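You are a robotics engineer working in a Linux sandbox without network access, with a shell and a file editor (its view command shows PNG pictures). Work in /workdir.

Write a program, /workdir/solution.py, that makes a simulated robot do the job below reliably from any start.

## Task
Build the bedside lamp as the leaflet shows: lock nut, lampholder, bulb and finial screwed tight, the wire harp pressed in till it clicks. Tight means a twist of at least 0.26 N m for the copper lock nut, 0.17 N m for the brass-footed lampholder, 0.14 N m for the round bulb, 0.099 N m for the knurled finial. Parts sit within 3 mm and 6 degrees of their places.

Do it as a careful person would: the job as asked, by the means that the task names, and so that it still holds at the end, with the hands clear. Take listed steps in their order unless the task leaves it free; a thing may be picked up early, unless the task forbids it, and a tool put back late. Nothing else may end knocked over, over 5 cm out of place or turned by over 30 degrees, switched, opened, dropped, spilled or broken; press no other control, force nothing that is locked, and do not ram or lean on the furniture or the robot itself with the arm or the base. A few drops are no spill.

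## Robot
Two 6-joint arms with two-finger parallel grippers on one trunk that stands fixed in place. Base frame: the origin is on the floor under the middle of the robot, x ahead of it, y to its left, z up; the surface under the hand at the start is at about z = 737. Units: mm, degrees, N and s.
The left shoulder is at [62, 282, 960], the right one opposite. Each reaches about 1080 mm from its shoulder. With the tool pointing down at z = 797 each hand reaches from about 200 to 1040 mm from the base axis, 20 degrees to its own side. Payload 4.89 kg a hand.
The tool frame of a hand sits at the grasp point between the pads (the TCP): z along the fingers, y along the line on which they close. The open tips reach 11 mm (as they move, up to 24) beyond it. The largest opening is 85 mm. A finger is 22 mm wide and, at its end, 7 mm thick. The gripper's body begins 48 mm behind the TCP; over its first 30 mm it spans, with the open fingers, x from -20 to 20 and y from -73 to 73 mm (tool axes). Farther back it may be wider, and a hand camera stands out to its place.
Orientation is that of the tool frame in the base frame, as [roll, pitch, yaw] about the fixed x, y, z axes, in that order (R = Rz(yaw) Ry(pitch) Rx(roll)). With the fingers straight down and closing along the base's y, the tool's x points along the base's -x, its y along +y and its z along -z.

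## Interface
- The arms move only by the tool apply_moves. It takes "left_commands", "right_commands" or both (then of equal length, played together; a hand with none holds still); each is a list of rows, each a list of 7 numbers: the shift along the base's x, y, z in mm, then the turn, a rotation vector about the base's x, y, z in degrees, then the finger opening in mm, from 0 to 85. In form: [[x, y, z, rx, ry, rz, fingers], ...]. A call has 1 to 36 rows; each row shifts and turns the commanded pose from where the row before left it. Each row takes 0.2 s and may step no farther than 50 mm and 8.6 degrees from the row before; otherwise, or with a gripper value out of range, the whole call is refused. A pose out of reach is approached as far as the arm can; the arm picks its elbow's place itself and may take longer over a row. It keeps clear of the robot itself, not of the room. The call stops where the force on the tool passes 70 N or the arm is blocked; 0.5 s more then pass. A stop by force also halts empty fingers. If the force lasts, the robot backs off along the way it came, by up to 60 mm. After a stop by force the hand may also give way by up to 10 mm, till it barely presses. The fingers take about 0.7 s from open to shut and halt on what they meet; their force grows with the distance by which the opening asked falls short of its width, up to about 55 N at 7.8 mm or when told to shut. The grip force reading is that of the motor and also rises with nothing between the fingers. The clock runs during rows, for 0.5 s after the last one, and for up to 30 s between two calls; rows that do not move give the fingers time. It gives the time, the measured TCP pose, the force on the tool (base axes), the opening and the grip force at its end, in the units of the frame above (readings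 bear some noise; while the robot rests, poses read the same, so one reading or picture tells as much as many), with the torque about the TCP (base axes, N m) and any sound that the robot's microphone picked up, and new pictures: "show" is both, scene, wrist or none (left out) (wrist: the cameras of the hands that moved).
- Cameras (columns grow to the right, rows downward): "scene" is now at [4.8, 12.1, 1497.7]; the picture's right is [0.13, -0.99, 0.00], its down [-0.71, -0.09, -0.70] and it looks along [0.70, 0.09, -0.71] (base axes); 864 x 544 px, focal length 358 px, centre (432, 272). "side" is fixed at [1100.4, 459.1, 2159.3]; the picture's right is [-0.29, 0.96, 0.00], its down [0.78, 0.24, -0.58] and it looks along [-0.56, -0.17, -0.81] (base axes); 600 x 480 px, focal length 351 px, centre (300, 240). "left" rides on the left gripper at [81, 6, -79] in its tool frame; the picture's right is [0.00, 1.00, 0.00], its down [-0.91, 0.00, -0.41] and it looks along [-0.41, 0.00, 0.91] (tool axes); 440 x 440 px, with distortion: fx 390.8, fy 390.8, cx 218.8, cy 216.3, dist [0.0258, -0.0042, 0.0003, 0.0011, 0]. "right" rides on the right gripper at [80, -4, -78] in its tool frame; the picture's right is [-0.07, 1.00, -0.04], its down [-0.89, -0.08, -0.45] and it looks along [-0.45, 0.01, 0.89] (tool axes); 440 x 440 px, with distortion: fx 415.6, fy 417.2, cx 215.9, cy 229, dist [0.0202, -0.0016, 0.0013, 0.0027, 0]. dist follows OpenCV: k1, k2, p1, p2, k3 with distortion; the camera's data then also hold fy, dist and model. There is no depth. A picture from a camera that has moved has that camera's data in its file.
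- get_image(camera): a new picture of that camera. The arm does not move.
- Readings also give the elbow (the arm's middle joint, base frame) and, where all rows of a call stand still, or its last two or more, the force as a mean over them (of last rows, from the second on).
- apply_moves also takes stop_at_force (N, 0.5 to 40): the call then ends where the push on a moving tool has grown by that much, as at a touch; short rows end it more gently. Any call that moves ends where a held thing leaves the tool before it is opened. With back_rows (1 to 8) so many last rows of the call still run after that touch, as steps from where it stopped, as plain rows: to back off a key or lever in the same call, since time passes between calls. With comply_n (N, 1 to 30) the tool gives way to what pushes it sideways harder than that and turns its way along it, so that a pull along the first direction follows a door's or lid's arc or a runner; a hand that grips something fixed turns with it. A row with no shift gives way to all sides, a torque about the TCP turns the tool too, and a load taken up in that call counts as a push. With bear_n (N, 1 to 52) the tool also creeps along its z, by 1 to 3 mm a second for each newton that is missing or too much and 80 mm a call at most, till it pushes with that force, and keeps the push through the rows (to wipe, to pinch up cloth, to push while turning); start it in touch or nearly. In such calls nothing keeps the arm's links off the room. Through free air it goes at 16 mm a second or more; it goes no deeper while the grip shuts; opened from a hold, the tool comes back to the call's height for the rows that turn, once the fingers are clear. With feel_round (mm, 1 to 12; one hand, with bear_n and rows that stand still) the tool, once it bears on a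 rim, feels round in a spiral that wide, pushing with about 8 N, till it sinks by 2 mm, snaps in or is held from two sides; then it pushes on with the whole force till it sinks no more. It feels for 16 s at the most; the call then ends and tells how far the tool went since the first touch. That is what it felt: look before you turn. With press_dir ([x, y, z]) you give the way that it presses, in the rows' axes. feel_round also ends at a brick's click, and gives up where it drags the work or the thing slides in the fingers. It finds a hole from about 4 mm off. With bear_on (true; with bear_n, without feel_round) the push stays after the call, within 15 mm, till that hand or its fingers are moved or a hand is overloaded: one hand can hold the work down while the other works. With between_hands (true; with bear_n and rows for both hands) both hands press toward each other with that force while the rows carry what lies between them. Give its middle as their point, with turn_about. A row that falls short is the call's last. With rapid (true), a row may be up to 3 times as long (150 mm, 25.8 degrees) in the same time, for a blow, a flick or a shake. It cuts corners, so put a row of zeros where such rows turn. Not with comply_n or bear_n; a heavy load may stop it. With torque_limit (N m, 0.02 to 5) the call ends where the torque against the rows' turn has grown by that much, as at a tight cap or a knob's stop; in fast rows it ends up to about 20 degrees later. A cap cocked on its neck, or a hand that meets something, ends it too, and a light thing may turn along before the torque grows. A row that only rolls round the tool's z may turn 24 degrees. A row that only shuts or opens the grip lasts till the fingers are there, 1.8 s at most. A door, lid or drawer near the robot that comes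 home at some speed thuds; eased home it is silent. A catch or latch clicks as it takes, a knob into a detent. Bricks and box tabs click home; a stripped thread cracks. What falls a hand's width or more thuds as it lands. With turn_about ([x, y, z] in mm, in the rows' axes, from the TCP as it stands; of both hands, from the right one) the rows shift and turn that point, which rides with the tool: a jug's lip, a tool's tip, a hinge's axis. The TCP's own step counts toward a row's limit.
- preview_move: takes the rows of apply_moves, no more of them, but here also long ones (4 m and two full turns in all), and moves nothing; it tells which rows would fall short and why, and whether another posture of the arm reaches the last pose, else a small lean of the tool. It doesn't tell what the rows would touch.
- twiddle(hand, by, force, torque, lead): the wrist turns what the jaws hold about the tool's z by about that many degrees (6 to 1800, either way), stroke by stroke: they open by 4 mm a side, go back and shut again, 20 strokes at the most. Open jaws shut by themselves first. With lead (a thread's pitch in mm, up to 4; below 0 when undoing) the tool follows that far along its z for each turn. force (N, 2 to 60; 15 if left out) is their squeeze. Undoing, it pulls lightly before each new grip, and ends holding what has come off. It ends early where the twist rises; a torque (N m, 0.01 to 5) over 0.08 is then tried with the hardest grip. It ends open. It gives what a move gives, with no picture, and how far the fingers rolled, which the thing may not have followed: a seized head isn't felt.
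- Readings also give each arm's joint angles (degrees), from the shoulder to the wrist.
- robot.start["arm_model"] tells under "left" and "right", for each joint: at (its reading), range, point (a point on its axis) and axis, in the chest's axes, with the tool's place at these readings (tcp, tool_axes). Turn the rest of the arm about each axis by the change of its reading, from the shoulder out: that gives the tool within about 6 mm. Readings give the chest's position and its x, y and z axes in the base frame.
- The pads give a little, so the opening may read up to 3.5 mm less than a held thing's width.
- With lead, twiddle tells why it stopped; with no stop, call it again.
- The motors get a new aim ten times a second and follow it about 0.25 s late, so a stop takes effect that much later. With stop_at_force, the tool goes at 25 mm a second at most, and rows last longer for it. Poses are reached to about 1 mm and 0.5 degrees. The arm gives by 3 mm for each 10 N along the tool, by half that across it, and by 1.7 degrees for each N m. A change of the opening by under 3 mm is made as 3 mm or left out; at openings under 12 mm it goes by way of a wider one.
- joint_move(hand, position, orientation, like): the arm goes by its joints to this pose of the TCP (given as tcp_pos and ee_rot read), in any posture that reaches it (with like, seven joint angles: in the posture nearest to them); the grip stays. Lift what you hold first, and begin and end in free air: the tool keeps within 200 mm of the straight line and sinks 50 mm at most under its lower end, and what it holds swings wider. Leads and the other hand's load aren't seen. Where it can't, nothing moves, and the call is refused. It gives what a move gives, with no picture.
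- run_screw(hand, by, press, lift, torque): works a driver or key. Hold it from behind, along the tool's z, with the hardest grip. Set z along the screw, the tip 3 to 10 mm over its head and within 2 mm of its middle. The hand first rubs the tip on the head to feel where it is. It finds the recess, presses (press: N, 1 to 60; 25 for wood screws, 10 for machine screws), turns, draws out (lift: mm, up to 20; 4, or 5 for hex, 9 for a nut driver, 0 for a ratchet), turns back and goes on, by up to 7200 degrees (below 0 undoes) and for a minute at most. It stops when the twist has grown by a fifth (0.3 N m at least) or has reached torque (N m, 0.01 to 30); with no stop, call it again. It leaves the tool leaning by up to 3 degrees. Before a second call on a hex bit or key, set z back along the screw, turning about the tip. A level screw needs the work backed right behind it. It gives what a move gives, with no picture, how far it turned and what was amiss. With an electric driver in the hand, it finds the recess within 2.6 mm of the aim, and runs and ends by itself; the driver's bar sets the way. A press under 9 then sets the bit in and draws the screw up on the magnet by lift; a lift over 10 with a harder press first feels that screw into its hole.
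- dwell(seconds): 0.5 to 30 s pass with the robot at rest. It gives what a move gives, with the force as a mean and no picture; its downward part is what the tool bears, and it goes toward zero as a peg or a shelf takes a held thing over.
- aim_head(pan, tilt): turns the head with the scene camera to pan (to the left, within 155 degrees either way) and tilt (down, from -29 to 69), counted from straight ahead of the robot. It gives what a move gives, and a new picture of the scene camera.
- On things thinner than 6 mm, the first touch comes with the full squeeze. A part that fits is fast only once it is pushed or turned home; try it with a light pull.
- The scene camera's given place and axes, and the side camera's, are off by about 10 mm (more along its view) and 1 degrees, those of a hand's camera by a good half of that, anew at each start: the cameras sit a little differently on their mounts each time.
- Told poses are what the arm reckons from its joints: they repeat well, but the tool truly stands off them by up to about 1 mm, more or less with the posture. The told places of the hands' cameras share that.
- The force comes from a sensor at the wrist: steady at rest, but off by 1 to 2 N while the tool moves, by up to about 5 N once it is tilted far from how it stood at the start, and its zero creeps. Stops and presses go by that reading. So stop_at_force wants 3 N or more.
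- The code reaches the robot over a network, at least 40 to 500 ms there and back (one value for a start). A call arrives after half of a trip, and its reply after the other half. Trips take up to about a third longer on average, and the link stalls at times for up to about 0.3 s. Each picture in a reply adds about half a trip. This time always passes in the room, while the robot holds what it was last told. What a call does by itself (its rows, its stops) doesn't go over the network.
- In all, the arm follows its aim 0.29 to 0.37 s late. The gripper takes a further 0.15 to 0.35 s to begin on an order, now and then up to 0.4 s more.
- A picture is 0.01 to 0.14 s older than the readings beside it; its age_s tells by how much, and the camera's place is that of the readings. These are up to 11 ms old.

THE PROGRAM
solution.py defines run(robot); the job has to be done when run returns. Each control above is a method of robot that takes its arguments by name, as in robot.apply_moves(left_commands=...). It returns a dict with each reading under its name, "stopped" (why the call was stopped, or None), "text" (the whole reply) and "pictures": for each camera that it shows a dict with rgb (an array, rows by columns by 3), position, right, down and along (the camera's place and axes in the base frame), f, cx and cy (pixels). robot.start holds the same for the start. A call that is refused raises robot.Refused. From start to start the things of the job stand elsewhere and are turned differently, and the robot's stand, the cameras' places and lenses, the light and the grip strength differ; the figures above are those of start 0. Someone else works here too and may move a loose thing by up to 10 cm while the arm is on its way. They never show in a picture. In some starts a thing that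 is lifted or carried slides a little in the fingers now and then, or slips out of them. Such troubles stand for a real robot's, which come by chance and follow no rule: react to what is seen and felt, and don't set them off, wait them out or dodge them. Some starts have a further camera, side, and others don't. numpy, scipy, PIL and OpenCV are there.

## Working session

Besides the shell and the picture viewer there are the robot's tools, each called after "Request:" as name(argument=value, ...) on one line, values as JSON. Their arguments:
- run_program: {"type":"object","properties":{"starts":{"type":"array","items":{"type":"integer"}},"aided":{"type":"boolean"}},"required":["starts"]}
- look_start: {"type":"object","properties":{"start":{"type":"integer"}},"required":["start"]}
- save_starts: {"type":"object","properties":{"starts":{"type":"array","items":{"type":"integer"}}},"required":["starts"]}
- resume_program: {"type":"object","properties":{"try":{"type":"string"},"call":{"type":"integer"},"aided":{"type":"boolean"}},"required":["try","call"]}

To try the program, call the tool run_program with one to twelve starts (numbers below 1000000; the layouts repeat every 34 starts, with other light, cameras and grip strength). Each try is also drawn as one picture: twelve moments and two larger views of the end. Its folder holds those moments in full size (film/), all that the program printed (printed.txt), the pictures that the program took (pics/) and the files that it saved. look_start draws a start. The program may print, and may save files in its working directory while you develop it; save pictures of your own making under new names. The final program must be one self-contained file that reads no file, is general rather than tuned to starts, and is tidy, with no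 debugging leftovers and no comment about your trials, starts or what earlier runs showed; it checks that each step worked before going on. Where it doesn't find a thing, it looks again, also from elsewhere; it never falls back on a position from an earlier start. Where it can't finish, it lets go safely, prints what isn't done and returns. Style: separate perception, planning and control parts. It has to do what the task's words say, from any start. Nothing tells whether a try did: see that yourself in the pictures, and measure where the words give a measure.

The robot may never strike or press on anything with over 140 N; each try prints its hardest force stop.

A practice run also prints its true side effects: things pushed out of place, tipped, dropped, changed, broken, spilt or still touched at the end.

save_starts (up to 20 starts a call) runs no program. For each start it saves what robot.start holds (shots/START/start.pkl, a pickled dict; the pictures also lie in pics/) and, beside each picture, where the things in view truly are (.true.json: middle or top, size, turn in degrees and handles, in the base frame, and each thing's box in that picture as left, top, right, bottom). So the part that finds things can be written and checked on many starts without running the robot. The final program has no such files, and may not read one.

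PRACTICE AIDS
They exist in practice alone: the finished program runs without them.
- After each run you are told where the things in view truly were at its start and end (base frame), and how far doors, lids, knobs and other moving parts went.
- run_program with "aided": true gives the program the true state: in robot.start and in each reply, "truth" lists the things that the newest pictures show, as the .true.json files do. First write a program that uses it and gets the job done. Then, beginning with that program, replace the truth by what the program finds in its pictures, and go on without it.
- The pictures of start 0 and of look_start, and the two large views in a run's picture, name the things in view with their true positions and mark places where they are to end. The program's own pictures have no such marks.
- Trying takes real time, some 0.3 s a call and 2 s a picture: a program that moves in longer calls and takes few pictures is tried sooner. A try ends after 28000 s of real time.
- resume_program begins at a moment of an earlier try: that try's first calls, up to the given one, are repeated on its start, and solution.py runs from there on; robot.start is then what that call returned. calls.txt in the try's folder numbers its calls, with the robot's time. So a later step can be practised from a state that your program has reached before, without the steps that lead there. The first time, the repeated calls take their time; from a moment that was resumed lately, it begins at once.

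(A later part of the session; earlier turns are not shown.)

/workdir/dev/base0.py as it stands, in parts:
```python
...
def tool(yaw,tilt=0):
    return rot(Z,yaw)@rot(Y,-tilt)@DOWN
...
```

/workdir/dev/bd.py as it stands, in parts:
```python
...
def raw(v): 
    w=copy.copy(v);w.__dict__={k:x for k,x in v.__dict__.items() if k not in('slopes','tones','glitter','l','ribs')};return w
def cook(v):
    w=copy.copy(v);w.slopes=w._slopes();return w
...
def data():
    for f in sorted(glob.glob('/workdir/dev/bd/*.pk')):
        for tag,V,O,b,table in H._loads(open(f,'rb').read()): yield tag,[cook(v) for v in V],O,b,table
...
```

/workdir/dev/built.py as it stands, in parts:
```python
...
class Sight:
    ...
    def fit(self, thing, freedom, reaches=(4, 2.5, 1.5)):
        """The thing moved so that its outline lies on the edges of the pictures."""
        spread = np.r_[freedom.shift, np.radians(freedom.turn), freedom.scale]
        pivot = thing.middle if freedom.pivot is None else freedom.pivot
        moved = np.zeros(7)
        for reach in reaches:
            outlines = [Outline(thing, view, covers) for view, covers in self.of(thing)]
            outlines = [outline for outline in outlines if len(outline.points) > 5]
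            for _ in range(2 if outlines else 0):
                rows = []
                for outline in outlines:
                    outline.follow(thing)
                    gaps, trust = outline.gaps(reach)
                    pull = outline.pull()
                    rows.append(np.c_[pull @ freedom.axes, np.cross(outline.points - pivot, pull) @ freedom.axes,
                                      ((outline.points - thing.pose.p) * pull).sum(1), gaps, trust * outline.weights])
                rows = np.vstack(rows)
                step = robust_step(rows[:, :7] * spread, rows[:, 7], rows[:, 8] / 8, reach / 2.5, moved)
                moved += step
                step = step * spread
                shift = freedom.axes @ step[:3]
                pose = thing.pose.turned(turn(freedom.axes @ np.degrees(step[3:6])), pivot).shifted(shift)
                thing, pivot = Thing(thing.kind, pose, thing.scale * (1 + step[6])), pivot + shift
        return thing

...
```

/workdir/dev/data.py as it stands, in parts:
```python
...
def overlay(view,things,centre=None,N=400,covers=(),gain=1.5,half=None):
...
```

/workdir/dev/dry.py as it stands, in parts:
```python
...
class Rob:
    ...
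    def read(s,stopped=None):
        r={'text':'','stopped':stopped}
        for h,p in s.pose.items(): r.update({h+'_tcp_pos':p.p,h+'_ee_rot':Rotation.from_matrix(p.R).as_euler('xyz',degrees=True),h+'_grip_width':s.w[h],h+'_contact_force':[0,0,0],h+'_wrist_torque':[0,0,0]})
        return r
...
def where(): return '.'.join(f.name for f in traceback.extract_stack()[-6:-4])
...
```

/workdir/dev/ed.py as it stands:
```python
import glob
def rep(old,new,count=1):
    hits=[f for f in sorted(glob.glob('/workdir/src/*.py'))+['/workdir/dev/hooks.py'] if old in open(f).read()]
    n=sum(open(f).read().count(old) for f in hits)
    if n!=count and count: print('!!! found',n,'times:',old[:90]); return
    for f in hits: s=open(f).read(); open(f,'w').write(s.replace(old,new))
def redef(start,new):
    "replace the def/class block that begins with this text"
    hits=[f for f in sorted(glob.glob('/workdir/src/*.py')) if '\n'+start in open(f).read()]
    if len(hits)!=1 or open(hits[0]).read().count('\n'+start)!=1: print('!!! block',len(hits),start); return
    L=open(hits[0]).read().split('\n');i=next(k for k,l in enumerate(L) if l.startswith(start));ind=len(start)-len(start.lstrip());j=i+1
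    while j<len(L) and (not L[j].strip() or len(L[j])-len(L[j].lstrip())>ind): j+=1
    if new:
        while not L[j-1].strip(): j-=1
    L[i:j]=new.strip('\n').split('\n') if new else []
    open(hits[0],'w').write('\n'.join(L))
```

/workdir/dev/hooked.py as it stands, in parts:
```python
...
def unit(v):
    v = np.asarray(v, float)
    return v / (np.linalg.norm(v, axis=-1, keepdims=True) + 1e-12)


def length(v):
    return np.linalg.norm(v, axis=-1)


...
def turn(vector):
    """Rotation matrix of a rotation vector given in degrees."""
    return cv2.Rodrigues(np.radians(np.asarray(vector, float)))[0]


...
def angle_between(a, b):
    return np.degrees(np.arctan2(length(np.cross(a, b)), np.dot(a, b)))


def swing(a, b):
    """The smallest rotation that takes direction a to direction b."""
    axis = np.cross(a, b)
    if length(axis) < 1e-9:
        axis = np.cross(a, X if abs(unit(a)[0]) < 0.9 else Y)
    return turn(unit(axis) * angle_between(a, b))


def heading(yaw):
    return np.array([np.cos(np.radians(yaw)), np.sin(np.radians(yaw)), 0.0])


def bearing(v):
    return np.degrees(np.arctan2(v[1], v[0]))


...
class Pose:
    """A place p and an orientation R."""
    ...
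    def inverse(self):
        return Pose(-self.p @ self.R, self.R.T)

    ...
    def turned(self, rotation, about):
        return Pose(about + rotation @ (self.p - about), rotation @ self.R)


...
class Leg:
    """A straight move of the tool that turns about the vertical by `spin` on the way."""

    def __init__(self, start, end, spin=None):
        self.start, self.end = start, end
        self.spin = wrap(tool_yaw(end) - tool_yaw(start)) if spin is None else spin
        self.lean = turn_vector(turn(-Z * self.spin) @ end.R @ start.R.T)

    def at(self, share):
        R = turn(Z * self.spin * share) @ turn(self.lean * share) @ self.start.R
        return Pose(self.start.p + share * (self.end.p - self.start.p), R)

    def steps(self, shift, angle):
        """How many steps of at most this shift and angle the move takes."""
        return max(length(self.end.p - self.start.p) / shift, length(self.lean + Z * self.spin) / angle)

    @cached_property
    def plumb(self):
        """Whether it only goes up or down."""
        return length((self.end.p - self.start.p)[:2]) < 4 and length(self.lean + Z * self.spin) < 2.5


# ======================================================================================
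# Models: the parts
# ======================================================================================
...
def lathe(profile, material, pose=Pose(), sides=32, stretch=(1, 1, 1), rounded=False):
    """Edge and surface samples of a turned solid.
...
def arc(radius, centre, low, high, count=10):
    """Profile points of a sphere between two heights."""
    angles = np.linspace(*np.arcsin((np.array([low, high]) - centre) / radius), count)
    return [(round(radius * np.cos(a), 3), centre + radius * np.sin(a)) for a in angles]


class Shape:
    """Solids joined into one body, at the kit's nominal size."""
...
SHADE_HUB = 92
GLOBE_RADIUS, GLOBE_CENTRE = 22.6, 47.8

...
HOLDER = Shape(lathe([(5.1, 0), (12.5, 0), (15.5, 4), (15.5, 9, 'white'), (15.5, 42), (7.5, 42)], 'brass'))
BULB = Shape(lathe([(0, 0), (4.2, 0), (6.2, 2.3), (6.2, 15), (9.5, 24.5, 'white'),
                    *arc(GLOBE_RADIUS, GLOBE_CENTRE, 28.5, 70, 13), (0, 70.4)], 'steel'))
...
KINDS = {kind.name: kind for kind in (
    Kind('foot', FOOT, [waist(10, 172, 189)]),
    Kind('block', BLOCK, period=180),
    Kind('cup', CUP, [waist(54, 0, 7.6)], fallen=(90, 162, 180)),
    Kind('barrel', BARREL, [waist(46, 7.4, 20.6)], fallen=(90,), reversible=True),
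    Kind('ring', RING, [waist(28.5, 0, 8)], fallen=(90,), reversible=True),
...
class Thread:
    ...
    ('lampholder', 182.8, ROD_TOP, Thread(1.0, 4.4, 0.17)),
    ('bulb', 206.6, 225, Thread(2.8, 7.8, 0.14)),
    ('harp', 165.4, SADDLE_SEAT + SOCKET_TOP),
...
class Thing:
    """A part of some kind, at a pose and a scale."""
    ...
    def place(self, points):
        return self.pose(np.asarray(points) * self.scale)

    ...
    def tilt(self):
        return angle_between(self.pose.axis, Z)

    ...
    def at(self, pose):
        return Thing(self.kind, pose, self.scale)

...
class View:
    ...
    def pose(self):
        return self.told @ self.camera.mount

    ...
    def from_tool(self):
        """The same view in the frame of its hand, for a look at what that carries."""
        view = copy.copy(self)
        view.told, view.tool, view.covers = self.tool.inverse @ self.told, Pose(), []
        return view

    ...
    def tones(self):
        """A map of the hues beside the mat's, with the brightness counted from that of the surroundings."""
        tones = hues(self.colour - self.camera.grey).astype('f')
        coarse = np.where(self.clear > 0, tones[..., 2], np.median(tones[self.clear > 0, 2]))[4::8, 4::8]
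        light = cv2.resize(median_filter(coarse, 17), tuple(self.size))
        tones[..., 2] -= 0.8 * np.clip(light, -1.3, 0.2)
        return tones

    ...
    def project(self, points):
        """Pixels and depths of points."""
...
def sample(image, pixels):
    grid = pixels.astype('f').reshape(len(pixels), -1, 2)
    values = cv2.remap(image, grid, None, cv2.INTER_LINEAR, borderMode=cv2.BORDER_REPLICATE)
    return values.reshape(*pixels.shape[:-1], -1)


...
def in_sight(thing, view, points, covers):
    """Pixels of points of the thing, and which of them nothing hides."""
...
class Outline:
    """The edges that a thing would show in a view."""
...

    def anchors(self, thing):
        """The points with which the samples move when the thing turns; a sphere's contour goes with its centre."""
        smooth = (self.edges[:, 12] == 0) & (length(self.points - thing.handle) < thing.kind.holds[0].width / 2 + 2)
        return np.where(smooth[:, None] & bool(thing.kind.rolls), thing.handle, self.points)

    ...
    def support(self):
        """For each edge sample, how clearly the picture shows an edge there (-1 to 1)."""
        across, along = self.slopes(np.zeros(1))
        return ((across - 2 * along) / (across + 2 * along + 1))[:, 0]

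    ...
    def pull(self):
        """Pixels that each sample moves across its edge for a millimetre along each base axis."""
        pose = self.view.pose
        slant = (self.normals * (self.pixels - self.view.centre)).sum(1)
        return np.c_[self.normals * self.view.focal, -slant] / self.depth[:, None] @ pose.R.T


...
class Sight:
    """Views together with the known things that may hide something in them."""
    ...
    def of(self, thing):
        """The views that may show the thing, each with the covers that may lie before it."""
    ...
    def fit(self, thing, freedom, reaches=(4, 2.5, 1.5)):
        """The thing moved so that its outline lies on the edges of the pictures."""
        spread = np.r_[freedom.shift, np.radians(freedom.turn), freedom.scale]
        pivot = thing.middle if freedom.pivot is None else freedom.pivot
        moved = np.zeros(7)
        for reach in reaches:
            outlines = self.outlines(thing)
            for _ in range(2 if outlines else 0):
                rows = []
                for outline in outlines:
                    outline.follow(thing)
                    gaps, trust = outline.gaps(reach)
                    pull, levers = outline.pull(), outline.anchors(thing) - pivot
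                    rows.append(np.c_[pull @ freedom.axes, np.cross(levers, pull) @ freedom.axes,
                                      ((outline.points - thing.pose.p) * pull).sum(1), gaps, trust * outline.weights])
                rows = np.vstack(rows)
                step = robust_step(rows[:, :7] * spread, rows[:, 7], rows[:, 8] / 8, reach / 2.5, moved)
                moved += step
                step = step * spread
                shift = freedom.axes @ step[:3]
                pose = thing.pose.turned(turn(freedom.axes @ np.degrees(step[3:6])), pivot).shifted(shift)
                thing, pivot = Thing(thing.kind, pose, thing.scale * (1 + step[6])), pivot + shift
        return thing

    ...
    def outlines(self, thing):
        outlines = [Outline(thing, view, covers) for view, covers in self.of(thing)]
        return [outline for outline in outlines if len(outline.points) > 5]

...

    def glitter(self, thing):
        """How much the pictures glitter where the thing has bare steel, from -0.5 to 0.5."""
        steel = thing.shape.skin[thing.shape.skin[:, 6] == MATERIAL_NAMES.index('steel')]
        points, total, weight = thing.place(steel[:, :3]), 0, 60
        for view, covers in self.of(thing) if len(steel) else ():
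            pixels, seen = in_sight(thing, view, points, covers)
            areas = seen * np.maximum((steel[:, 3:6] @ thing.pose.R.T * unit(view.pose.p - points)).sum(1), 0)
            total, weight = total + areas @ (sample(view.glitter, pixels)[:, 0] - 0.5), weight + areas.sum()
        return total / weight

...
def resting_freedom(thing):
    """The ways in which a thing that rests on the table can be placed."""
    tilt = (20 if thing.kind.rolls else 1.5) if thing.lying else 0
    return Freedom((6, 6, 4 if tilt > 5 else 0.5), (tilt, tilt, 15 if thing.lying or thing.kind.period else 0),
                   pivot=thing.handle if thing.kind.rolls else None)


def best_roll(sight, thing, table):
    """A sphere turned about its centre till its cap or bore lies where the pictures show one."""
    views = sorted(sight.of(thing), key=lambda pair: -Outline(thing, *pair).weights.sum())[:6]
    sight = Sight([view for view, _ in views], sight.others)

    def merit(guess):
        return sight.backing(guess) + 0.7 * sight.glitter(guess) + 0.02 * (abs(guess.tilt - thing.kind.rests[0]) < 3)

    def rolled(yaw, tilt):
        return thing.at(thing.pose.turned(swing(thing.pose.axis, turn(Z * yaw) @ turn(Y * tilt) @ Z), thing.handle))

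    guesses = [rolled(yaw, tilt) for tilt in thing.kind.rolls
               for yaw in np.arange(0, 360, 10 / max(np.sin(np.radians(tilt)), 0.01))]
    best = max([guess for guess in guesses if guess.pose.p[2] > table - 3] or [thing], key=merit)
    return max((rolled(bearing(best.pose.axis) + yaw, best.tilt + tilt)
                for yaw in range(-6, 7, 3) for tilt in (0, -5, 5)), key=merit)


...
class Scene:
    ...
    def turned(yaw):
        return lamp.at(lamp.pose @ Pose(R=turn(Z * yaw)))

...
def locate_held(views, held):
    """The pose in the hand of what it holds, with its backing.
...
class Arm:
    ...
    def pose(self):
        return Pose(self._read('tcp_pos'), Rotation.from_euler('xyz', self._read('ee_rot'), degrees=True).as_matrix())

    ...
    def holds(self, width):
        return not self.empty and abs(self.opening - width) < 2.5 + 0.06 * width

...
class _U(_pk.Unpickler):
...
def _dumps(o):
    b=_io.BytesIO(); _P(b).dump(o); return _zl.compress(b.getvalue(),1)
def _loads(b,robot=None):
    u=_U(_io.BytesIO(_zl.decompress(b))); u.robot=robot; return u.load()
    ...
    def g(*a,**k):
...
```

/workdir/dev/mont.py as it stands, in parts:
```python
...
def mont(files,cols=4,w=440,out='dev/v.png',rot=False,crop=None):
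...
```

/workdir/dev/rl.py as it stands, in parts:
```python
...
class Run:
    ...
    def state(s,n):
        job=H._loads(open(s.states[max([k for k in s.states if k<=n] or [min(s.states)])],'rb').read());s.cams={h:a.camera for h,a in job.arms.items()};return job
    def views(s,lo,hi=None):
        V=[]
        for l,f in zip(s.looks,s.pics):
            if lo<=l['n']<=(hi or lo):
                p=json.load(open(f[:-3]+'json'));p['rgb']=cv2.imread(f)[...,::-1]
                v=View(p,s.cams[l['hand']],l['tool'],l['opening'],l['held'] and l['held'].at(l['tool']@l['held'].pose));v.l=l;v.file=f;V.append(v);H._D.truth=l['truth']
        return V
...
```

View /workdir/dev/v.png

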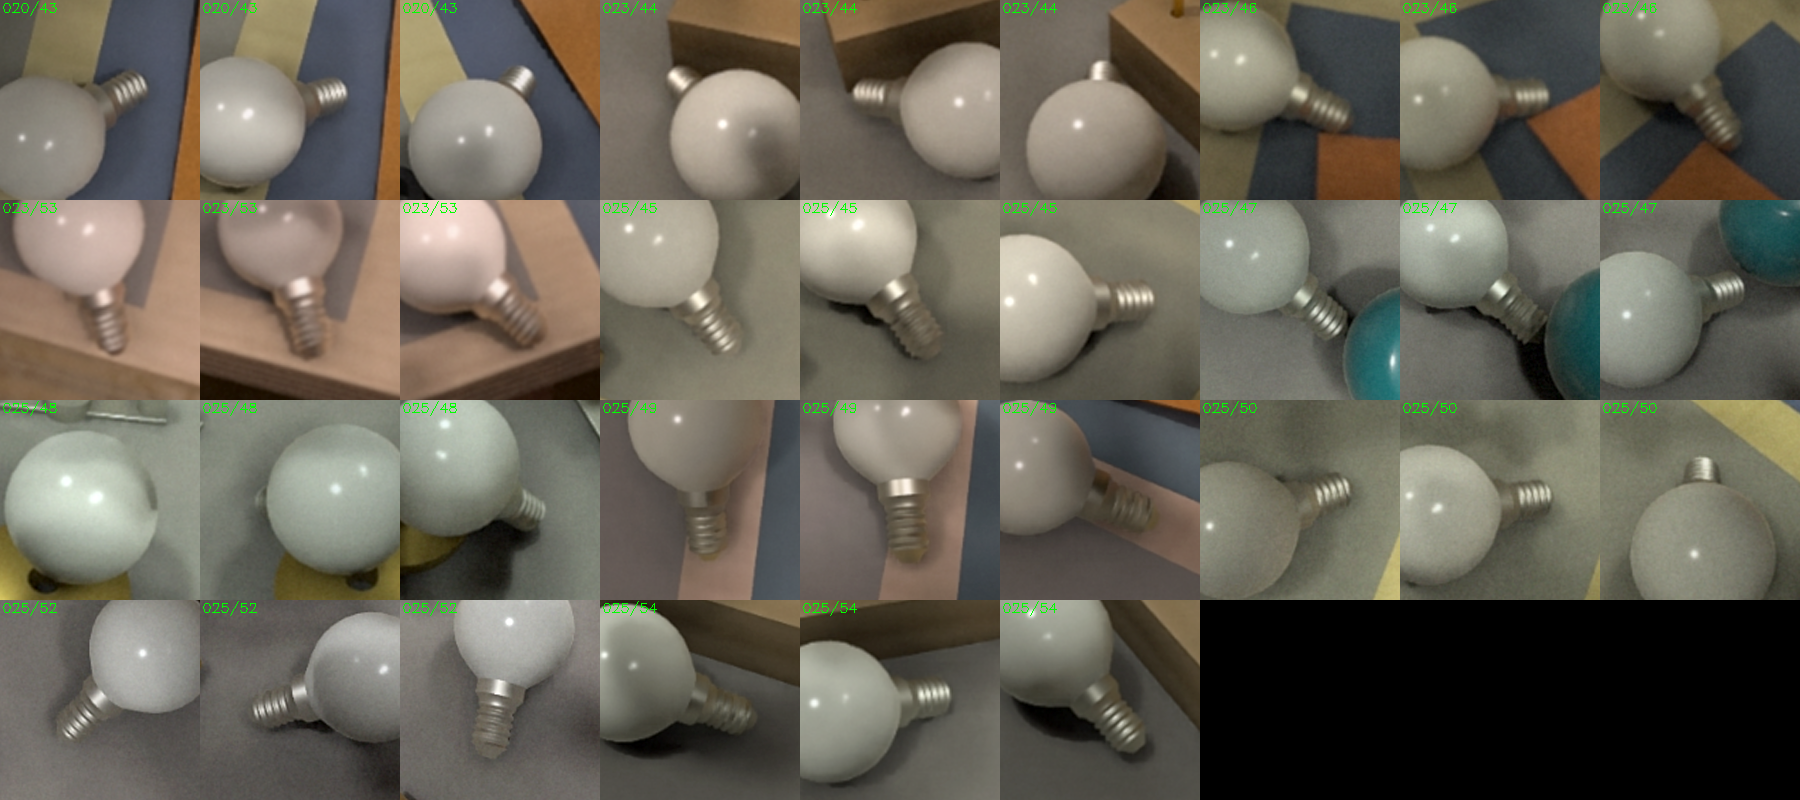

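```bash
cd /workdir && cat > /tmp/e.py <<'E'
from ed import *
rep('''    @cached_property
    def glitter(self):
        """A map of where the picture is both busy and colourless, as bare threads are, from 0 to 1."""
        energy = cv2.GaussianBlur(sum((slope ** 2).sum(2) for slope in self.slopes), (0, 0), 1.0)
        tint = length(self.tones[..., :2])
        return (energy / (energy + 6) * np.exp(-(tint / 0.22) ** 4)).astype('f')

''','')
redef("    def glitter(self, thing",'''
    def ribbing(self, bulb):
        """The evidence for a thread where the bulb has its cap: above 0 if ribs show, below if they should but don't."""
        heights, total = np.linspace(1.5, 15.5, 30, endpoint=False), 0
        for view, covers in self.of(bulb):
            facing = bearing(bulb.pose.inverse(view.pose.p))
            lines = np.array([CAP_RADIUS * heading(facing + yaw) + np.outer(heights, Z) for yaw in range(-45, 46, 15)])
            pixels, seen = in_sight(bulb, view, bulb.place(lines.reshape(-1, 3)), covers)
            pixels, seen = pixels.reshape(len(lines), -1, 2), seen.reshape(len(lines), -1)
            along = unit(pixels[:, -1:] - pixels[:, :1])
            slopes = seen * sum(sample(slope, pixels)[..., 0] * along[..., k] for k, slope in enumerate(view.slopes))
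            slopes /= np.hypot(slopes, 1.5)
            waves = 2 * abs(slopes @ np.exp(2j * np.pi * heights / CAP_PITCH)) ** 2 / np.maximum(seen.sum(1), 18)
            total += seen.mean() * (waves.sum() / ((slopes ** 2).sum() + 0.03 * seen.sum() + 1e-9) - 0.15)
        return total
''')
rep("GLOBE_RADIUS, GLOBE_CENTRE = 22.6, 47.8","GLOBE_RADIUS, GLOBE_CENTRE, CAP_RADIUS, CAP_PITCH = 22.6, 47.8, 6.2, 2.8")
rep("(6.2, 2.3), (6.2, 15), (9.5","(CAP_RADIUS, 2.3), (CAP_RADIUS, 15), (9.5")
rep("Thread(2.8, 7.8, 0.14)","Thread(CAP_PITCH, 7.8, 0.14)")
E
dev/py /tmp/e.py; cat > dev/bd2.py <<'E'
"""hover and in-hand views of the bulb with true rolls -> dev/bd2.pk"""
from bd import *
def true_axis(b,c):
    d=b.handle-np.array(c['centre'],float);ax=turn(Z*bearing(d))@turn(Y*c['tilt'])@Z
    return b.at(b.pose.turned(swing(b.pose.axis,ax),b.handle))
if __name__=='__main__':
  out=[]
  for run in ['022_start43']+[f'023_start{i}' for i in (44,46,53,55)]+[f'025_start{i}' for i in (45,47,48,49,50,51,52,54)]:
    R=Run(run);log=open(R.dir+'/log.txt').read().splitlines()
    for l in R.looks:
        T=[t for t in l['truth'] if t['name']=='round bulb']
        if not T: continue
        if l['held'] and l['held'].kind.name=='bulb':
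            job=R.state(l['n']);v=R.views(l['n'])[0];b=l['held'].at(l['tool']@l['held'].pose)
            out.append((f"{run} {l['n']} hand",[raw(v)],l['held'],T[0]))
        elif any(x.startswith(f"{l['n']} ") and '< sight_resting bulb' in x for x in log) and length(l['tool'].p-T[0]['centre'])<90:
            job=R.state(l['n']);v=R.views(l['n'])[0]
            x=[x for x in log if x.startswith(f"{l['n']} ") and '< sight_resting bulb' in x][0]
            m=re.search(r'mid\[(.*?)\] tilt(\S+) dir(\S+)',x);Rr=turn(Z*float(m[3]))@turn(Y*float(m[2]));s=job.scene.scale
            b=Thing(KINDS['bulb'],Pose(np.array(m[1].split(),float)-Rr@BULB.middle*s,Rr),s)
            out.append((f"{run} {l['n']} hover",[raw(v)],b,T[0]))
  open('/workdir/dev/bd2.pk','wb').write(H._dumps(out));print(len(out))
E
dev/py dev/bd2.py; cat > /tmp/a.py <<'E'
from bd2 import *
def rolled(b,yaw,tilt): return b.at(b.pose.turned(swing(b.pose.axis, turn(Z * yaw) @ turn(Y * tilt) @ Z), b.handle))
for tag,V,O,b,table in data():
    if 'close' in tag:
        s=Sight(V,O);G=[rolled(b,y,t) for t in (52,70,88,107) for y in range(0,360,10)];t=time.time();r=np.array([s.ribbing(g) for g in G]);a=np.array([angle_between(g.pose.axis,b.pose.axis) for g in G])
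        print(tag,f'true {r[a<15].max():.2f} false {r[a>35].max():.2f} median {np.median(r):.2f} best off {a[r.argmax()]:.0f} {time.time()-t:.1f}s',[round(float(Sight([v],O).ribbing(G[r.argmax()])),2) for v in V])
ims=[]
for tag,V,b,T in H._loads(open('/workdir/dev/bd2.pk','rb').read()):
    v=cook(V[0])
    if 'hand' in tag:
        bk,h=locate_held([v],b);w=v.from_tool();r=Sight([w]).ribbing(h);err=length(v.tool(h.middle)-T['centre']);im=overlay(w,[h],centre=h.place(Z*25),half=34,N=200,gain=1.3)
    else:
        r=Sight([v]).ribbing(b);err=length(b.middle-T['centre']);im=overlay(v,[b],centre=b.place(Z*25),half=34,N=200,gain=1.3)
    cv2.putText(im,tag[1:].replace('_start','/')+f' {r:.2f} e{err:.0f}',(2,12),0,.38,(0,255,0));ims.append(im)
mont(ims,10,190)
E
dev/py /tmp/a.py; grep -h "< lower" runs/02[35]_start*/log.txt | awk '{print $6}' | sort -n | tr '\n' ' '
```

```text
51
020_start43 close true 0.39 false -0.04 median -0.41 best off 3 0.5s [0.3, 0.14, -0.05]
023_start44 close true -0.32 false -0.11 median -0.41 best off 52 0.5s [-0.05, -0.04, -0.02]
023_start46 close true 0.30 false -0.16 median -0.39 best off 19 0.5s [0.22, -0.09, 0.35]
023_start53 close true 0.60 false -0.13 median -0.42 best off 2 0.5s [0.12, 0.15, 0.33]
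025_start45 close true 0.64 false -0.21 median -0.39 best off 1 0.5s [0.39, 0.02, 0.23]
025_start47 close true 0.68 false -0.19 median -0.34 best off 1 0.5s [0.43, 0.06, 0.19]
025_start48 close true -0.13 false -0.21 median -0.38 best off 11 0.5s [0.0, -0.13, 0.0]
025_start49 close true 1.01 false -0.19 median -0.41 best off 3 0.5s [0.43, 0.47, 0.11]
025_start50 close true 0.91 false -0.24 median -0.35 best off 2 0.5s [0.52, 0.49, -0.1]
025_start52 close true 1.01 false -0.19 median -0.34 best off 0 0.5s [0.45, 0.47, 0.08]
025_start54 close true 0.72 false -0.02 median -0.40 best off 3 0.5s [0.12, 0.1, 0.5]
-3.0 -2.6 -2.4 -2.3 -2.0 -1.8 -1.6 -1.5 -1.5 -1.4 -1.1 -0.9 -0.9 -0.9 -0.8 -0.8 -0.8 -0.7 -0.7 -0.7 -0.6 -0.5 -0.5 -0.5 -0.5 -0.4 -0.4 -0.3 -0.3 -0.3 -0.3 -0.3 -0.3 -0.3 -0.2 -0.2 -0.2 -0.1 -0.1 -0.1 -0.1 -0.1 -0.1 -0.1 -0.0 -0.0 -0.0 -0.0 -0.0 -0.0 -0.0 0.0 0.0 0.0 0.0 0.1 0.1 0.1 0.1 0.1 0.1 0.2 0.2 0.2 0.2 0.2 0.2 0.2 0.2 0.2 0.2 0.3 0.3 0.3 0.3 0.3 0.3 0.4 0.4 0.4 0.4 0.4 0.4 0.4 0.4 0.4 0.4 0.5 0.5 0.5 0.5 0.5 0.5 0.5 0.6 0.6 0.6 0.6 0.6 0.6 0.6 0.6 0.7 0.7 0.7 0.7 0.7 0.7 0.7 0.8 0.8 0.8 0.8 0.8 0.8 0.9 0.9 0.9 0.9 1.0 1.0 1.0 1.0 1.0 1.1 1.1 1.1 1.1 1.2 1.3 1.4 1.7 1.7 1.9 2.0 2.1 2.1 2.8 59.6 64.1 
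```

View /workdir/dev/v.png

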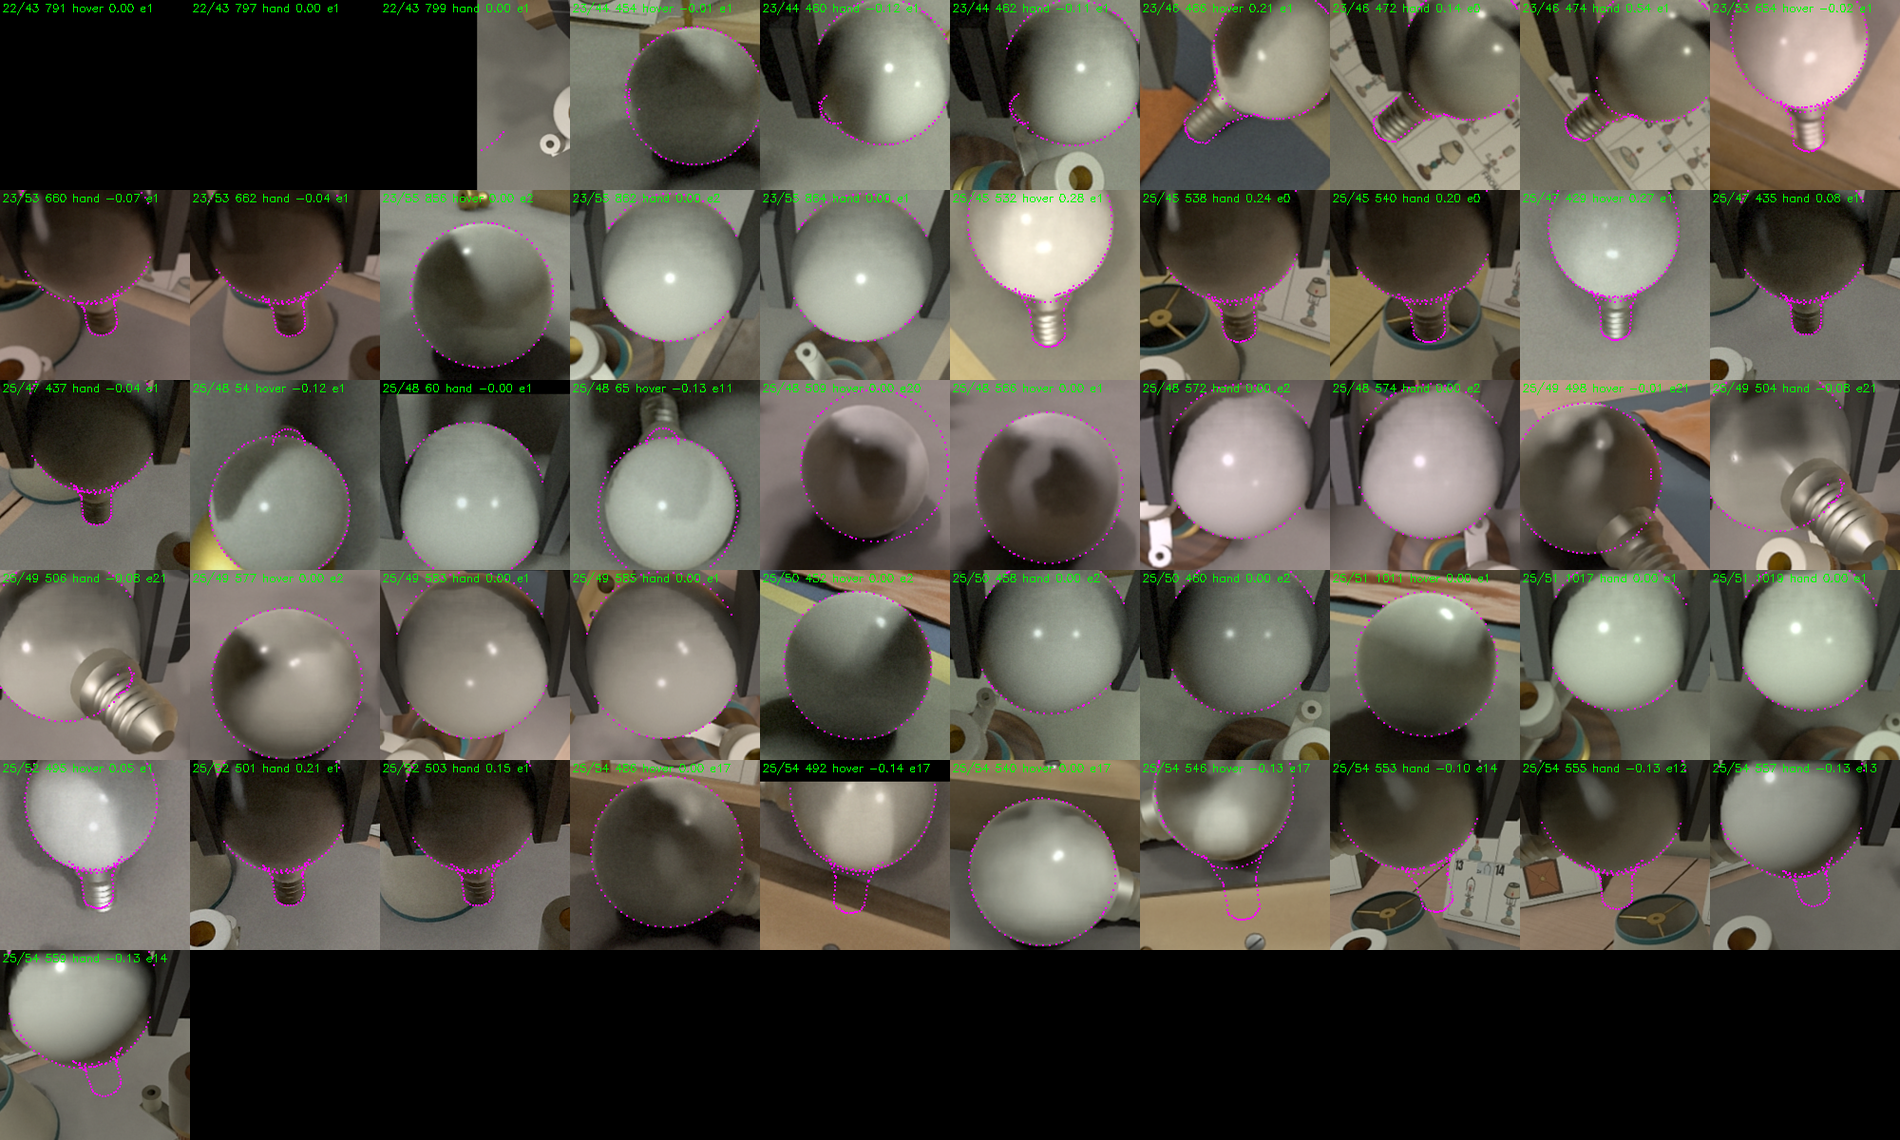

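```bash
cd /workdir && cat > /tmp/a.py <<'E'
from bd2 import *
def rolled(b,yaw,tilt): return b.at(b.pose.turned(swing(b.pose.axis, turn(Z * yaw) @ turn(Y * tilt) @ Z), b.handle))
rows=[];P=np.array([2.0,2.2,2.4,2.6,2.8,3.0,3.2,3.5]);acc=[]
for tag,V,O,b,table in data():
    if 'close' in tag:
        s=Sight(V,O);b=s.fit(b,resting_freedom(b));strips=[]
        for v in V:
            hs=np.arange(-2,26,0.2);f=bearing(b.pose.inverse(v.pose.p))
            L=np.array([6.2*heading(f+y)+np.outer(hs,Z) for y in np.linspace(-80,80,50)]);px=v.project(b.place(L.reshape(-1,3)))[0].reshape(50,-1,2)
            im=sample(v.rgb,px);strips.append(im);g=im.astype(float).mean(2)[12:38];g=np.diff(np.log(g+8),axis=1);m=(hs[1:]>2)&(hs[1:]<15)
            acc.append([ (2*abs(g[:,m]@np.exp(2j*np.pi*hs[1:][m]/p))**2/m.sum()).sum()/(g[:,m]**2).sum() for p in P])
        rows.append(np.hstack(strips));print(tag,round(b.tilt),np.array(acc[-3:]).mean(0))
print(np.mean(acc,0))
im=np.vstack(rows);im=cv2.resize(im,None,fx=2.5,fy=1.6)
for k in range(3):
    for z in range(0,26,5): cv2.line(im,(int((k*140+(z+2)*5)*2.5),0),(int((k*140+(z+2)*5)*2.5),12),(0,255,0))
cv2.imwrite('dev/v.png',im[...,::-1])
E
dev/py /tmp/a.py; for r in runs/02[35]_start*; do grep -H -B2 "< lower over \(-[23]\|-1.[5-9]\|[0-9][0-9]\)" $r/log.txt | grep -v "^--" | grep "lower\|stop4" | sed 's/runs.//; s/.log.txt//' | cut -c1-150; done
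```

```text
020_start43 close 69 [0.01 0.06 0.02 0.27 0.5  0.39 0.17 0.05]
023_start44 close 69 [0.01 0.04 0.01 0.09 0.16 0.12 0.07 0.08]
023_start46 close 68 [0.01 0.06 0.01 0.2  0.57 0.58 0.3  0.03]
023_start53 close 68 [0.01 0.04 0.05 0.29 0.59 0.58 0.34 0.06]
025_start45 close 70 [0.03 0.06 0.04 0.3  0.52 0.43 0.23 0.07]
025_start47 close 68 [0.04 0.08 0.06 0.28 0.48 0.4  0.19 0.04]
025_start48 close 50 [0.02 0.01 0.04 0.13 0.18 0.15 0.09 0.04]
025_start49 close 69 [0.07 0.06 0.16 0.39 0.43 0.29 0.14 0.06]
025_start50 close 70 [0.02 0.06 0.06 0.4  0.58 0.38 0.15 0.05]
025_start52 close 68 [0.03 0.07 0.05 0.21 0.36 0.31 0.17 0.04]
025_start54 close 68 [0.04 0.08 0.05 0.34 0.6  0.49 0.24 0.05]
[0.03 0.06 0.05 0.26 0.45 0.37 0.19 0.05]
023_start53:288 644 < lower over 59.6 (0.1s)
023_start53-474 1034  l 9 d[0 0 -8.3 0 0 0] g0.0 stop4 -> [750.1 113.7 941.9] F[0.9 0.5 0.1] Tz-0.02 w22.0 79.8N STOP:row 9 (left force on the tool ch
023_start53:474 1034 < lower over -2.0 (0.0s)
023_start55-677 1583  l 9 d[0 0 -8.8 0 0 0] g0.0 stop4 -> [667.6 191.2 943.6] F[1 -1 0.3] Tz-0.01 w22.1 77.9N STOP:row 8 (left force on the tool chang
023_start55:677 1583 < lower over -1.8 (0.0s)
025_start45-308 748  l 9 d[0 0 -9.1 0 0 0] g0.0 stop4 -> [758 149.6 944.5] F[1.5 2.4 -1.9] Tz0.04 w24.8 84.3N STOP:row 9 (left force on the tool chang
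025_start45:308 748 < lower over -2.6 (0.0s)
025_start47-242 551  l 9 d[0 0 -7.9 0 0 0] g0.0 stop4 -> [666.7 160.1 932.4] F[-2.1 -1.1 1.2] Tz-0.01 w21.4 74.6N STOP:row 9 (left force on the tool c
025_start47:242 551 < lower over -1.6 (0.0s)
025_start49-266 610  r 9 d[0 0 -9.3 0 0 0] g0.0 stop4 -> [730.7 -74.8 936.4] F[0.6 -0.3 0.3] Tz0.01 w23.5 90.8N STOP:row 8 (right force on the tool ch
025_start49:266 610 < lower over -1.5 (0.0s)
025_start49-511 1042  r 9 d[0 0 -8.5 0 0 0] g40.3 stop4 -> [734.6 -79.1 1002.9] F[2.3 0.8 -1.3] Tz0.12 w44.1 21.4N 
025_start49:511 1042 < lower over -3.0 (0.0s)
025_start49-713 1426  l 9 d[0 0 -8.3 0 0 0] g0.0 stop4 -> [726.5 -43.4 1041.5] F[0.8 -0.8 -0.8] Tz-0.02 w3.6 84.9N 
025_start49:713 1426 < lower over -2.3 (0.0s)
025_start54:123 242 < lower over 64.1 (0.1s)
025_start54-297 646  l 9 d[0 0 -9 0 0 0] g0.0 stop4 -> [762.1 144.7 946.8] F[-3.5 1.8 1.6] Tz-0.01 w23.2 42.4N STOP:row 8 (left force on the tool chan
025_start54:297 646 < lower over -1.5 (0.0s)
025_start54-564 1192  r 9 d[0 0 -7.9 0 0 0] g39.9 stop4 -> [757.3 144 1016.9] F[0.1 -0.6 0.1] Tz0.02 w45.6 25.6N 
025_start54:564 1192 < lower over -2.4 (0.0s)
```

View /workdir/dev/v.png

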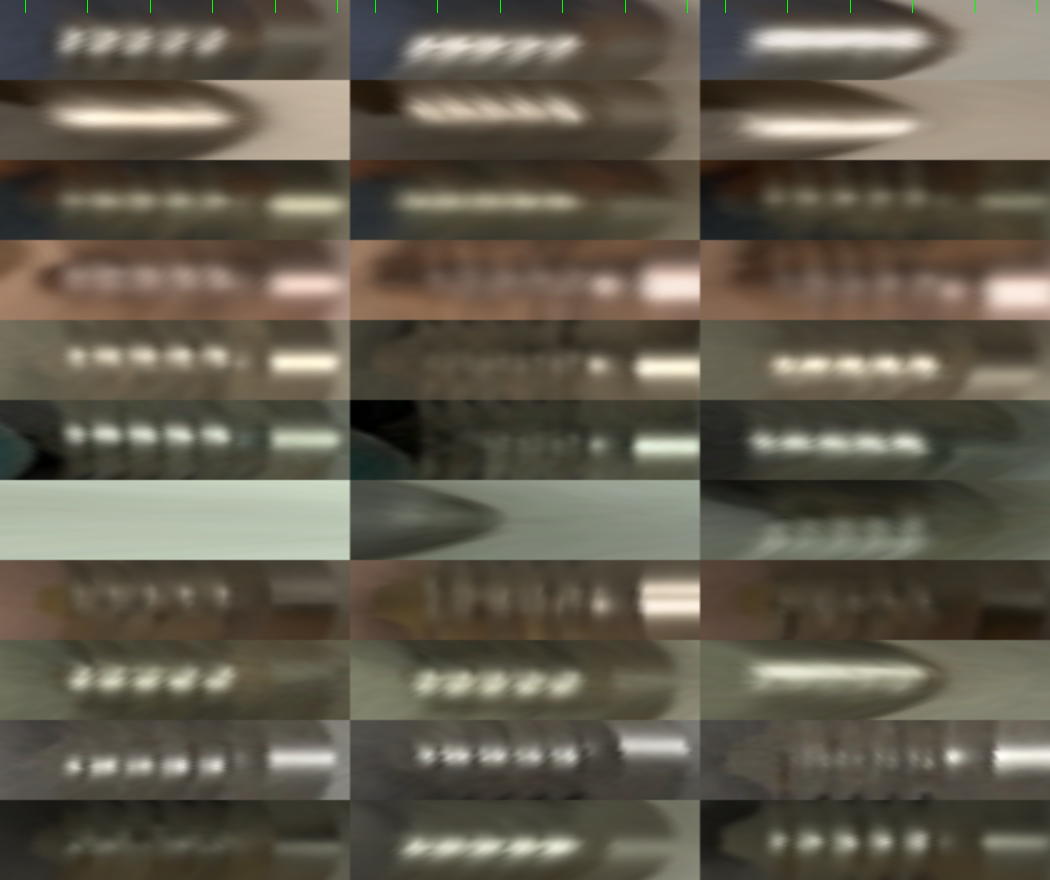

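```bash
cd /workdir && cat > /tmp/e.py <<'E'
from ed import *
redef("    def ribbing(self, bulb",'''
    def detail(self, thing):
        """The evidence for a sphere's cap or bore: above 0 if their edges show, below if they should but don't."""
        return sum((o.weights * ~o.on_sphere(thing)) @ (o.support() - 0.05) for o in self.outlines(thing)) / 100

    def ribbing(self, bulb):
        """The like evidence for the ribs of the thread on the bulb's cap, in the views that can resolve them."""
        heights, total = np.linspace(2.5, 16.5, 30, endpoint=False), 0
        for view, covers in self.of(bulb):
            facing = bearing(bulb.pose.inverse(view.pose.p))
            lines = np.array([CAP_RADIUS * heading(facing + yaw) + np.outer(heights, Z) for yaw in range(-45, 46, 15)])
            pixels, seen = in_sight(bulb, view, bulb.place(lines.reshape(-1, 3)), covers)
            pixels, seen = pixels.reshape(len(lines), -1, 2), seen.reshape(len(lines), -1)
            span = pixels[:, -1:] - pixels[:, :1]
            slopes = sum(sample(slope, pixels)[..., 0] * unit(span)[..., k] for k, slope in enumerate(view.slopes))
            slopes *= seen / np.hypot(slopes, 1.5)
            waves = 2 * abs(slopes @ np.exp(2j * np.pi * heights / CAP_PITCH)) ** 2 / np.maximum(seen.sum(1), 18)
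            regularity = waves.sum() / ((slopes ** 2).sum() + 0.03 * seen.sum() + 1e-9)
            total += seen.mean() * np.clip((length(span).mean() - 18) / 10, 0, 1) * (regularity - 0.1)
        return total
''')
redef("    def anchors(self",'''
    def on_sphere(self, thing):
        """Which samples are the contour of a sphere, which stays as it is when the sphere turns."""
        near = length(self.points - thing.handle) < thing.kind.holds[0].width / 2 + 2
        return near & (self.edges[:, 12] == 0) & bool(thing.kind.rolls)
''')
rep("pull, levers = outline.pull(), outline.anchors(thing) - pivot","""pull = outline.pull()
                    levers = np.where(outline.on_sphere(thing)[:, None], thing.handle, outline.points) - pivot""")
redef("def best_roll(",'''
def roll_evidence(sight, thing):
    return sight.detail(thing) + (sight.ribbing(thing) if thing.kind.name == 'bulb' else 0)


def best_roll(sight, thing, table):
    """A sphere turned about its centre till its cap or bore lies where the pictures show one."""
    views = sorted(sight.of(thing), key=lambda pair: -Outline(thing, *pair).weights.sum())[:6]
    sight = Sight([view for view, _ in views], sight.others)

    def merit(guess):
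        return roll_evidence(sight, guess) + 0.1 * (abs(guess.tilt - thing.kind.rests[0]) < 3)

    def rolled(yaw, tilt):
        return thing.at(thing.pose.turned(swing(thing.pose.axis, turn(Z * yaw) @ turn(Y * tilt) @ Z), thing.handle))

    guesses = [rolled(yaw, tilt) for tilt in thing.kind.rolls
               for yaw in np.arange(0, 360, 5 / max(np.sin(np.radians(tilt)), 0.01))]
    best = sorted([guess for guess in guesses if guess.pose.p[2] > table - 3] or [thing], key=merit)[-2:]
    return max((rolled(bearing(guess.pose.axis) + yaw, guess.tilt + tilt)
                for guess in best for yaw in (0, -2, 2) for tilt in (0, -5, 5)), key=merit)
''')
E
dev/py /tmp/e.py; cat > dev/bd3.py <<'E'
from bd2 import *
def rolled(b,yaw,tilt): return b.at(b.pose.turned(swing(b.pose.axis, turn(Z * yaw) @ turn(Y * tilt) @ Z), b.handle))
def one(a):
    tag,V,O,b,table=a;V=[cook(v) for v in V];s=Sight(V,O);t=time.time();r=best_roll(s,b,table);t=time.time()-t;out=f"{tag.replace('_start','/')} off {angle_between(r.pose.axis,b.pose.axis):.0f} d{s.detail(r):.2f} r{s.ribbing(r):.2f}"
    if 'close' in tag:
        G=[rolled(b,y,t) for t in (52,70,88,107) for y in range(0,360,5)];G=[g for g in G if angle_between(g.pose.axis,b.pose.axis)>30 and g.pose.p[2]>table-3];e=np.array([(s.detail(g),s.ribbing(g)) for g in G])
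        out+=f' false {e[e.sum(1).argmax()]} max {e.max(0)} {t:.0f}s\n'
    return out
def file(f): return ' | '.join(one(a) for a in H._loads(open(f,'rb').read()) if sys.argv[1] in a[0])
if __name__=='__main__':
    import multiprocessing as mp
    with mp.Pool(2) as p: print('; '.join(filter(None,p.map(file,sorted(glob.glob('/workdir/dev/bd/*.pk')),1))))
E
dev/py dev/bd3.py close;dev/py dev/bd3.py survey
```

```text
020/43 close off 3 d0.52 r0.03 false [ 0.19 -0.09] max [0.19 0.  ] 2s
; 023/44 close off 2 d0.68 r0.00 false [0.07 0.  ] max [0.07 0.  ] 2s
; 023/46 close off 2 d0.90 r0.33 false [0.16 0.  ] max [0.16 0.  ] 2s
; 023/53 close off 0 d0.56 r0.11 false [0.04 0.  ] max [0.04 0.03] 2s
; 025/45 close off 2 d0.41 r0.56 false [0.07 0.  ] max [0.07 0.  ] 2s
; 025/47 close off 3 d0.16 r0.58 false [-0.1 -0. ] max [-0.09 -0.  ] 2s
; 025/48 close off 73 d0.15 r-0.08 false [ 0.15 -0.08] max [ 0.15 -0.  ] 2s
; 025/49 close off 3 d0.40 r1.20 false [ 0.07 -0.11] max [0.07 0.03] 2s
; 025/50 close off 1 d0.07 r0.33 false [-0.06 -0.02] max [-0.06 -0.02] 2s
; 025/52 close off 2 d-0.07 r0.99 false [-0.15 -0.02] max [-0.1   0.01] 2s
; 025/54 close off 0 d1.14 r0.53 false [0.12 0.  ] max [0.18 0.  ] 2s

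015/1 survey off 5 d2.75 r0.00; 015/2 survey off 4 d0.66 r0.00; 015/3 survey off 2 d0.75 r0.00; 015/4 survey off 2 d0.98 r0.00; 016/10 survey off 1 d2.45 r0.00; 016/11 survey off 0 d0.43 r0.10; 016/12 survey off 9 d0.98 r0.00; 016/13 survey off 4 d0.19 r0.00; 016/14 survey off 5 d1.00 r0.00; 016/15 survey off 1 d1.02 r0.00; 016/16 survey off 2 d1.25 r0.00; 016/5 survey off 3 d1.36 r0.00; 016/6 survey off 43 d0.33 r0.00; 016/7 survey off 1 d2.11 r0.00; 016/8 survey off 0 d1.25 r0.00; 016/9 survey off 6 d0.45 r0.00; 017/40 survey off 38 d0.13 r0.00; 017/41 survey off 1 d1.43 r0.00; 020/43 survey off 3 d0.60 r0.00; 023/44 survey off 2 d3.00 r0.00; 023/45 survey off 5 d0.37 r0.00; 023/46 survey off 5 d1.01 r0.00; 023/47 survey off 6 d0.06 r0.00; 023/48 survey off 4 d1.21 r0.00; 023/49 survey off 6 d0.82 r0.00; 023/50 survey off 5 d0.62 r0.00; 023/51 survey off 0 d0.36 r0.00; 023/52 survey off 1 d1.04 r0.00; 023/53 survey off 5 d0.44 r0.00; 023/54 survey off 2 d1.93 r0.00; 023/55 survey off 3 d1.22 r0.00; 025/45 survey off 6 d0.43 r0.00; 025/47 survey off 5 d0.08 r0.00; 025/48 survey off 4 d0.89 r0.00; 025/49 survey off 3 d0.82 r0.00; 025/50 survey off 3 d0.96 r0.00; 025/51 survey off 1 d0.40 r0.00; 025/52 survey off 5 d0.73 r0.00; 025/54 survey off 0 d1.91 r0.00
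```

```bash
cd /workdir && cat > /tmp/a.py <<'E'
from bd2 import *
D=[(tag,V,O,b) for tag,V,O,b,t in data() if 'close' in tag]
D=[(Sight(V,O),Sight(V,O).fit(b,resting_freedom(b))) for tag,V,O,b in D]
def shape(p):
    r0,z1,rc,z2,rk,z3,z4,z5=p
    return Shape(lathe([(0,0),(r0,0),(rc,z1),(rc,z2),(rk,z3),(rk,z4,'white'),*arc(GLOBE_RADIUS,GLOBE_CENTRE,z5,70,13),(0,70.4)],'steel',**OPT))
def ev(sh,show=False):
    k=replace(KINDS['bulb'],shape=sh);r=[]
    for s,b in D:
        t=Thing(k,b.pose,b.scale);t=s.fit(t,replace(resting_freedom(t),turn=(4,4,4)),(2.5,1.5));r.append(s.detail(t))
    if show: print(np.array(r))
    return np.mean(r)
print('old',ev(BULB,True))
for OPT in ({},{'rounded':True}):
    p=np.array([3,3.2,6.3,16.5,8.6,19.7,25.5,29]);best=ev(shape(p));print(OPT,best)
    for it in range(2):
        for i,d in enumerate([.8,.7,.25,1,.3,.8,.7,1]):
            for sg in (1,-1):
                q=p.copy();q[i]+=sg*d;e=ev(shape(q))
                if e>best+.004: best,p=e,q;break
    print(p,ev(shape(p),True))
E
dev/py /tmp/a.py
```

```text
[ 0.56  0.66  0.87  0.54  0.35  0.21  0.15  0.11  0.08 -0.07  1.24]
old 0.42692743014548495
{} 1.27618666397216
[0.91 0.8  1.74 1.25 1.82 1.96 0.22 2.1  1.04 1.72 2.43]
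[ 3.    3.2   6.55 16.5   8.9  21.3  26.2  30.  ] 1.452401794009128
{'rounded': True} 1.0097172877686342
[0.78 0.51 1.41 1.18 1.53 1.36 0.19 1.51 0.63 1.06 2.06]
[ 3.    3.2   6.55 16.5   8.9  21.3  24.8  30.  ] 1.1081832208490077
```

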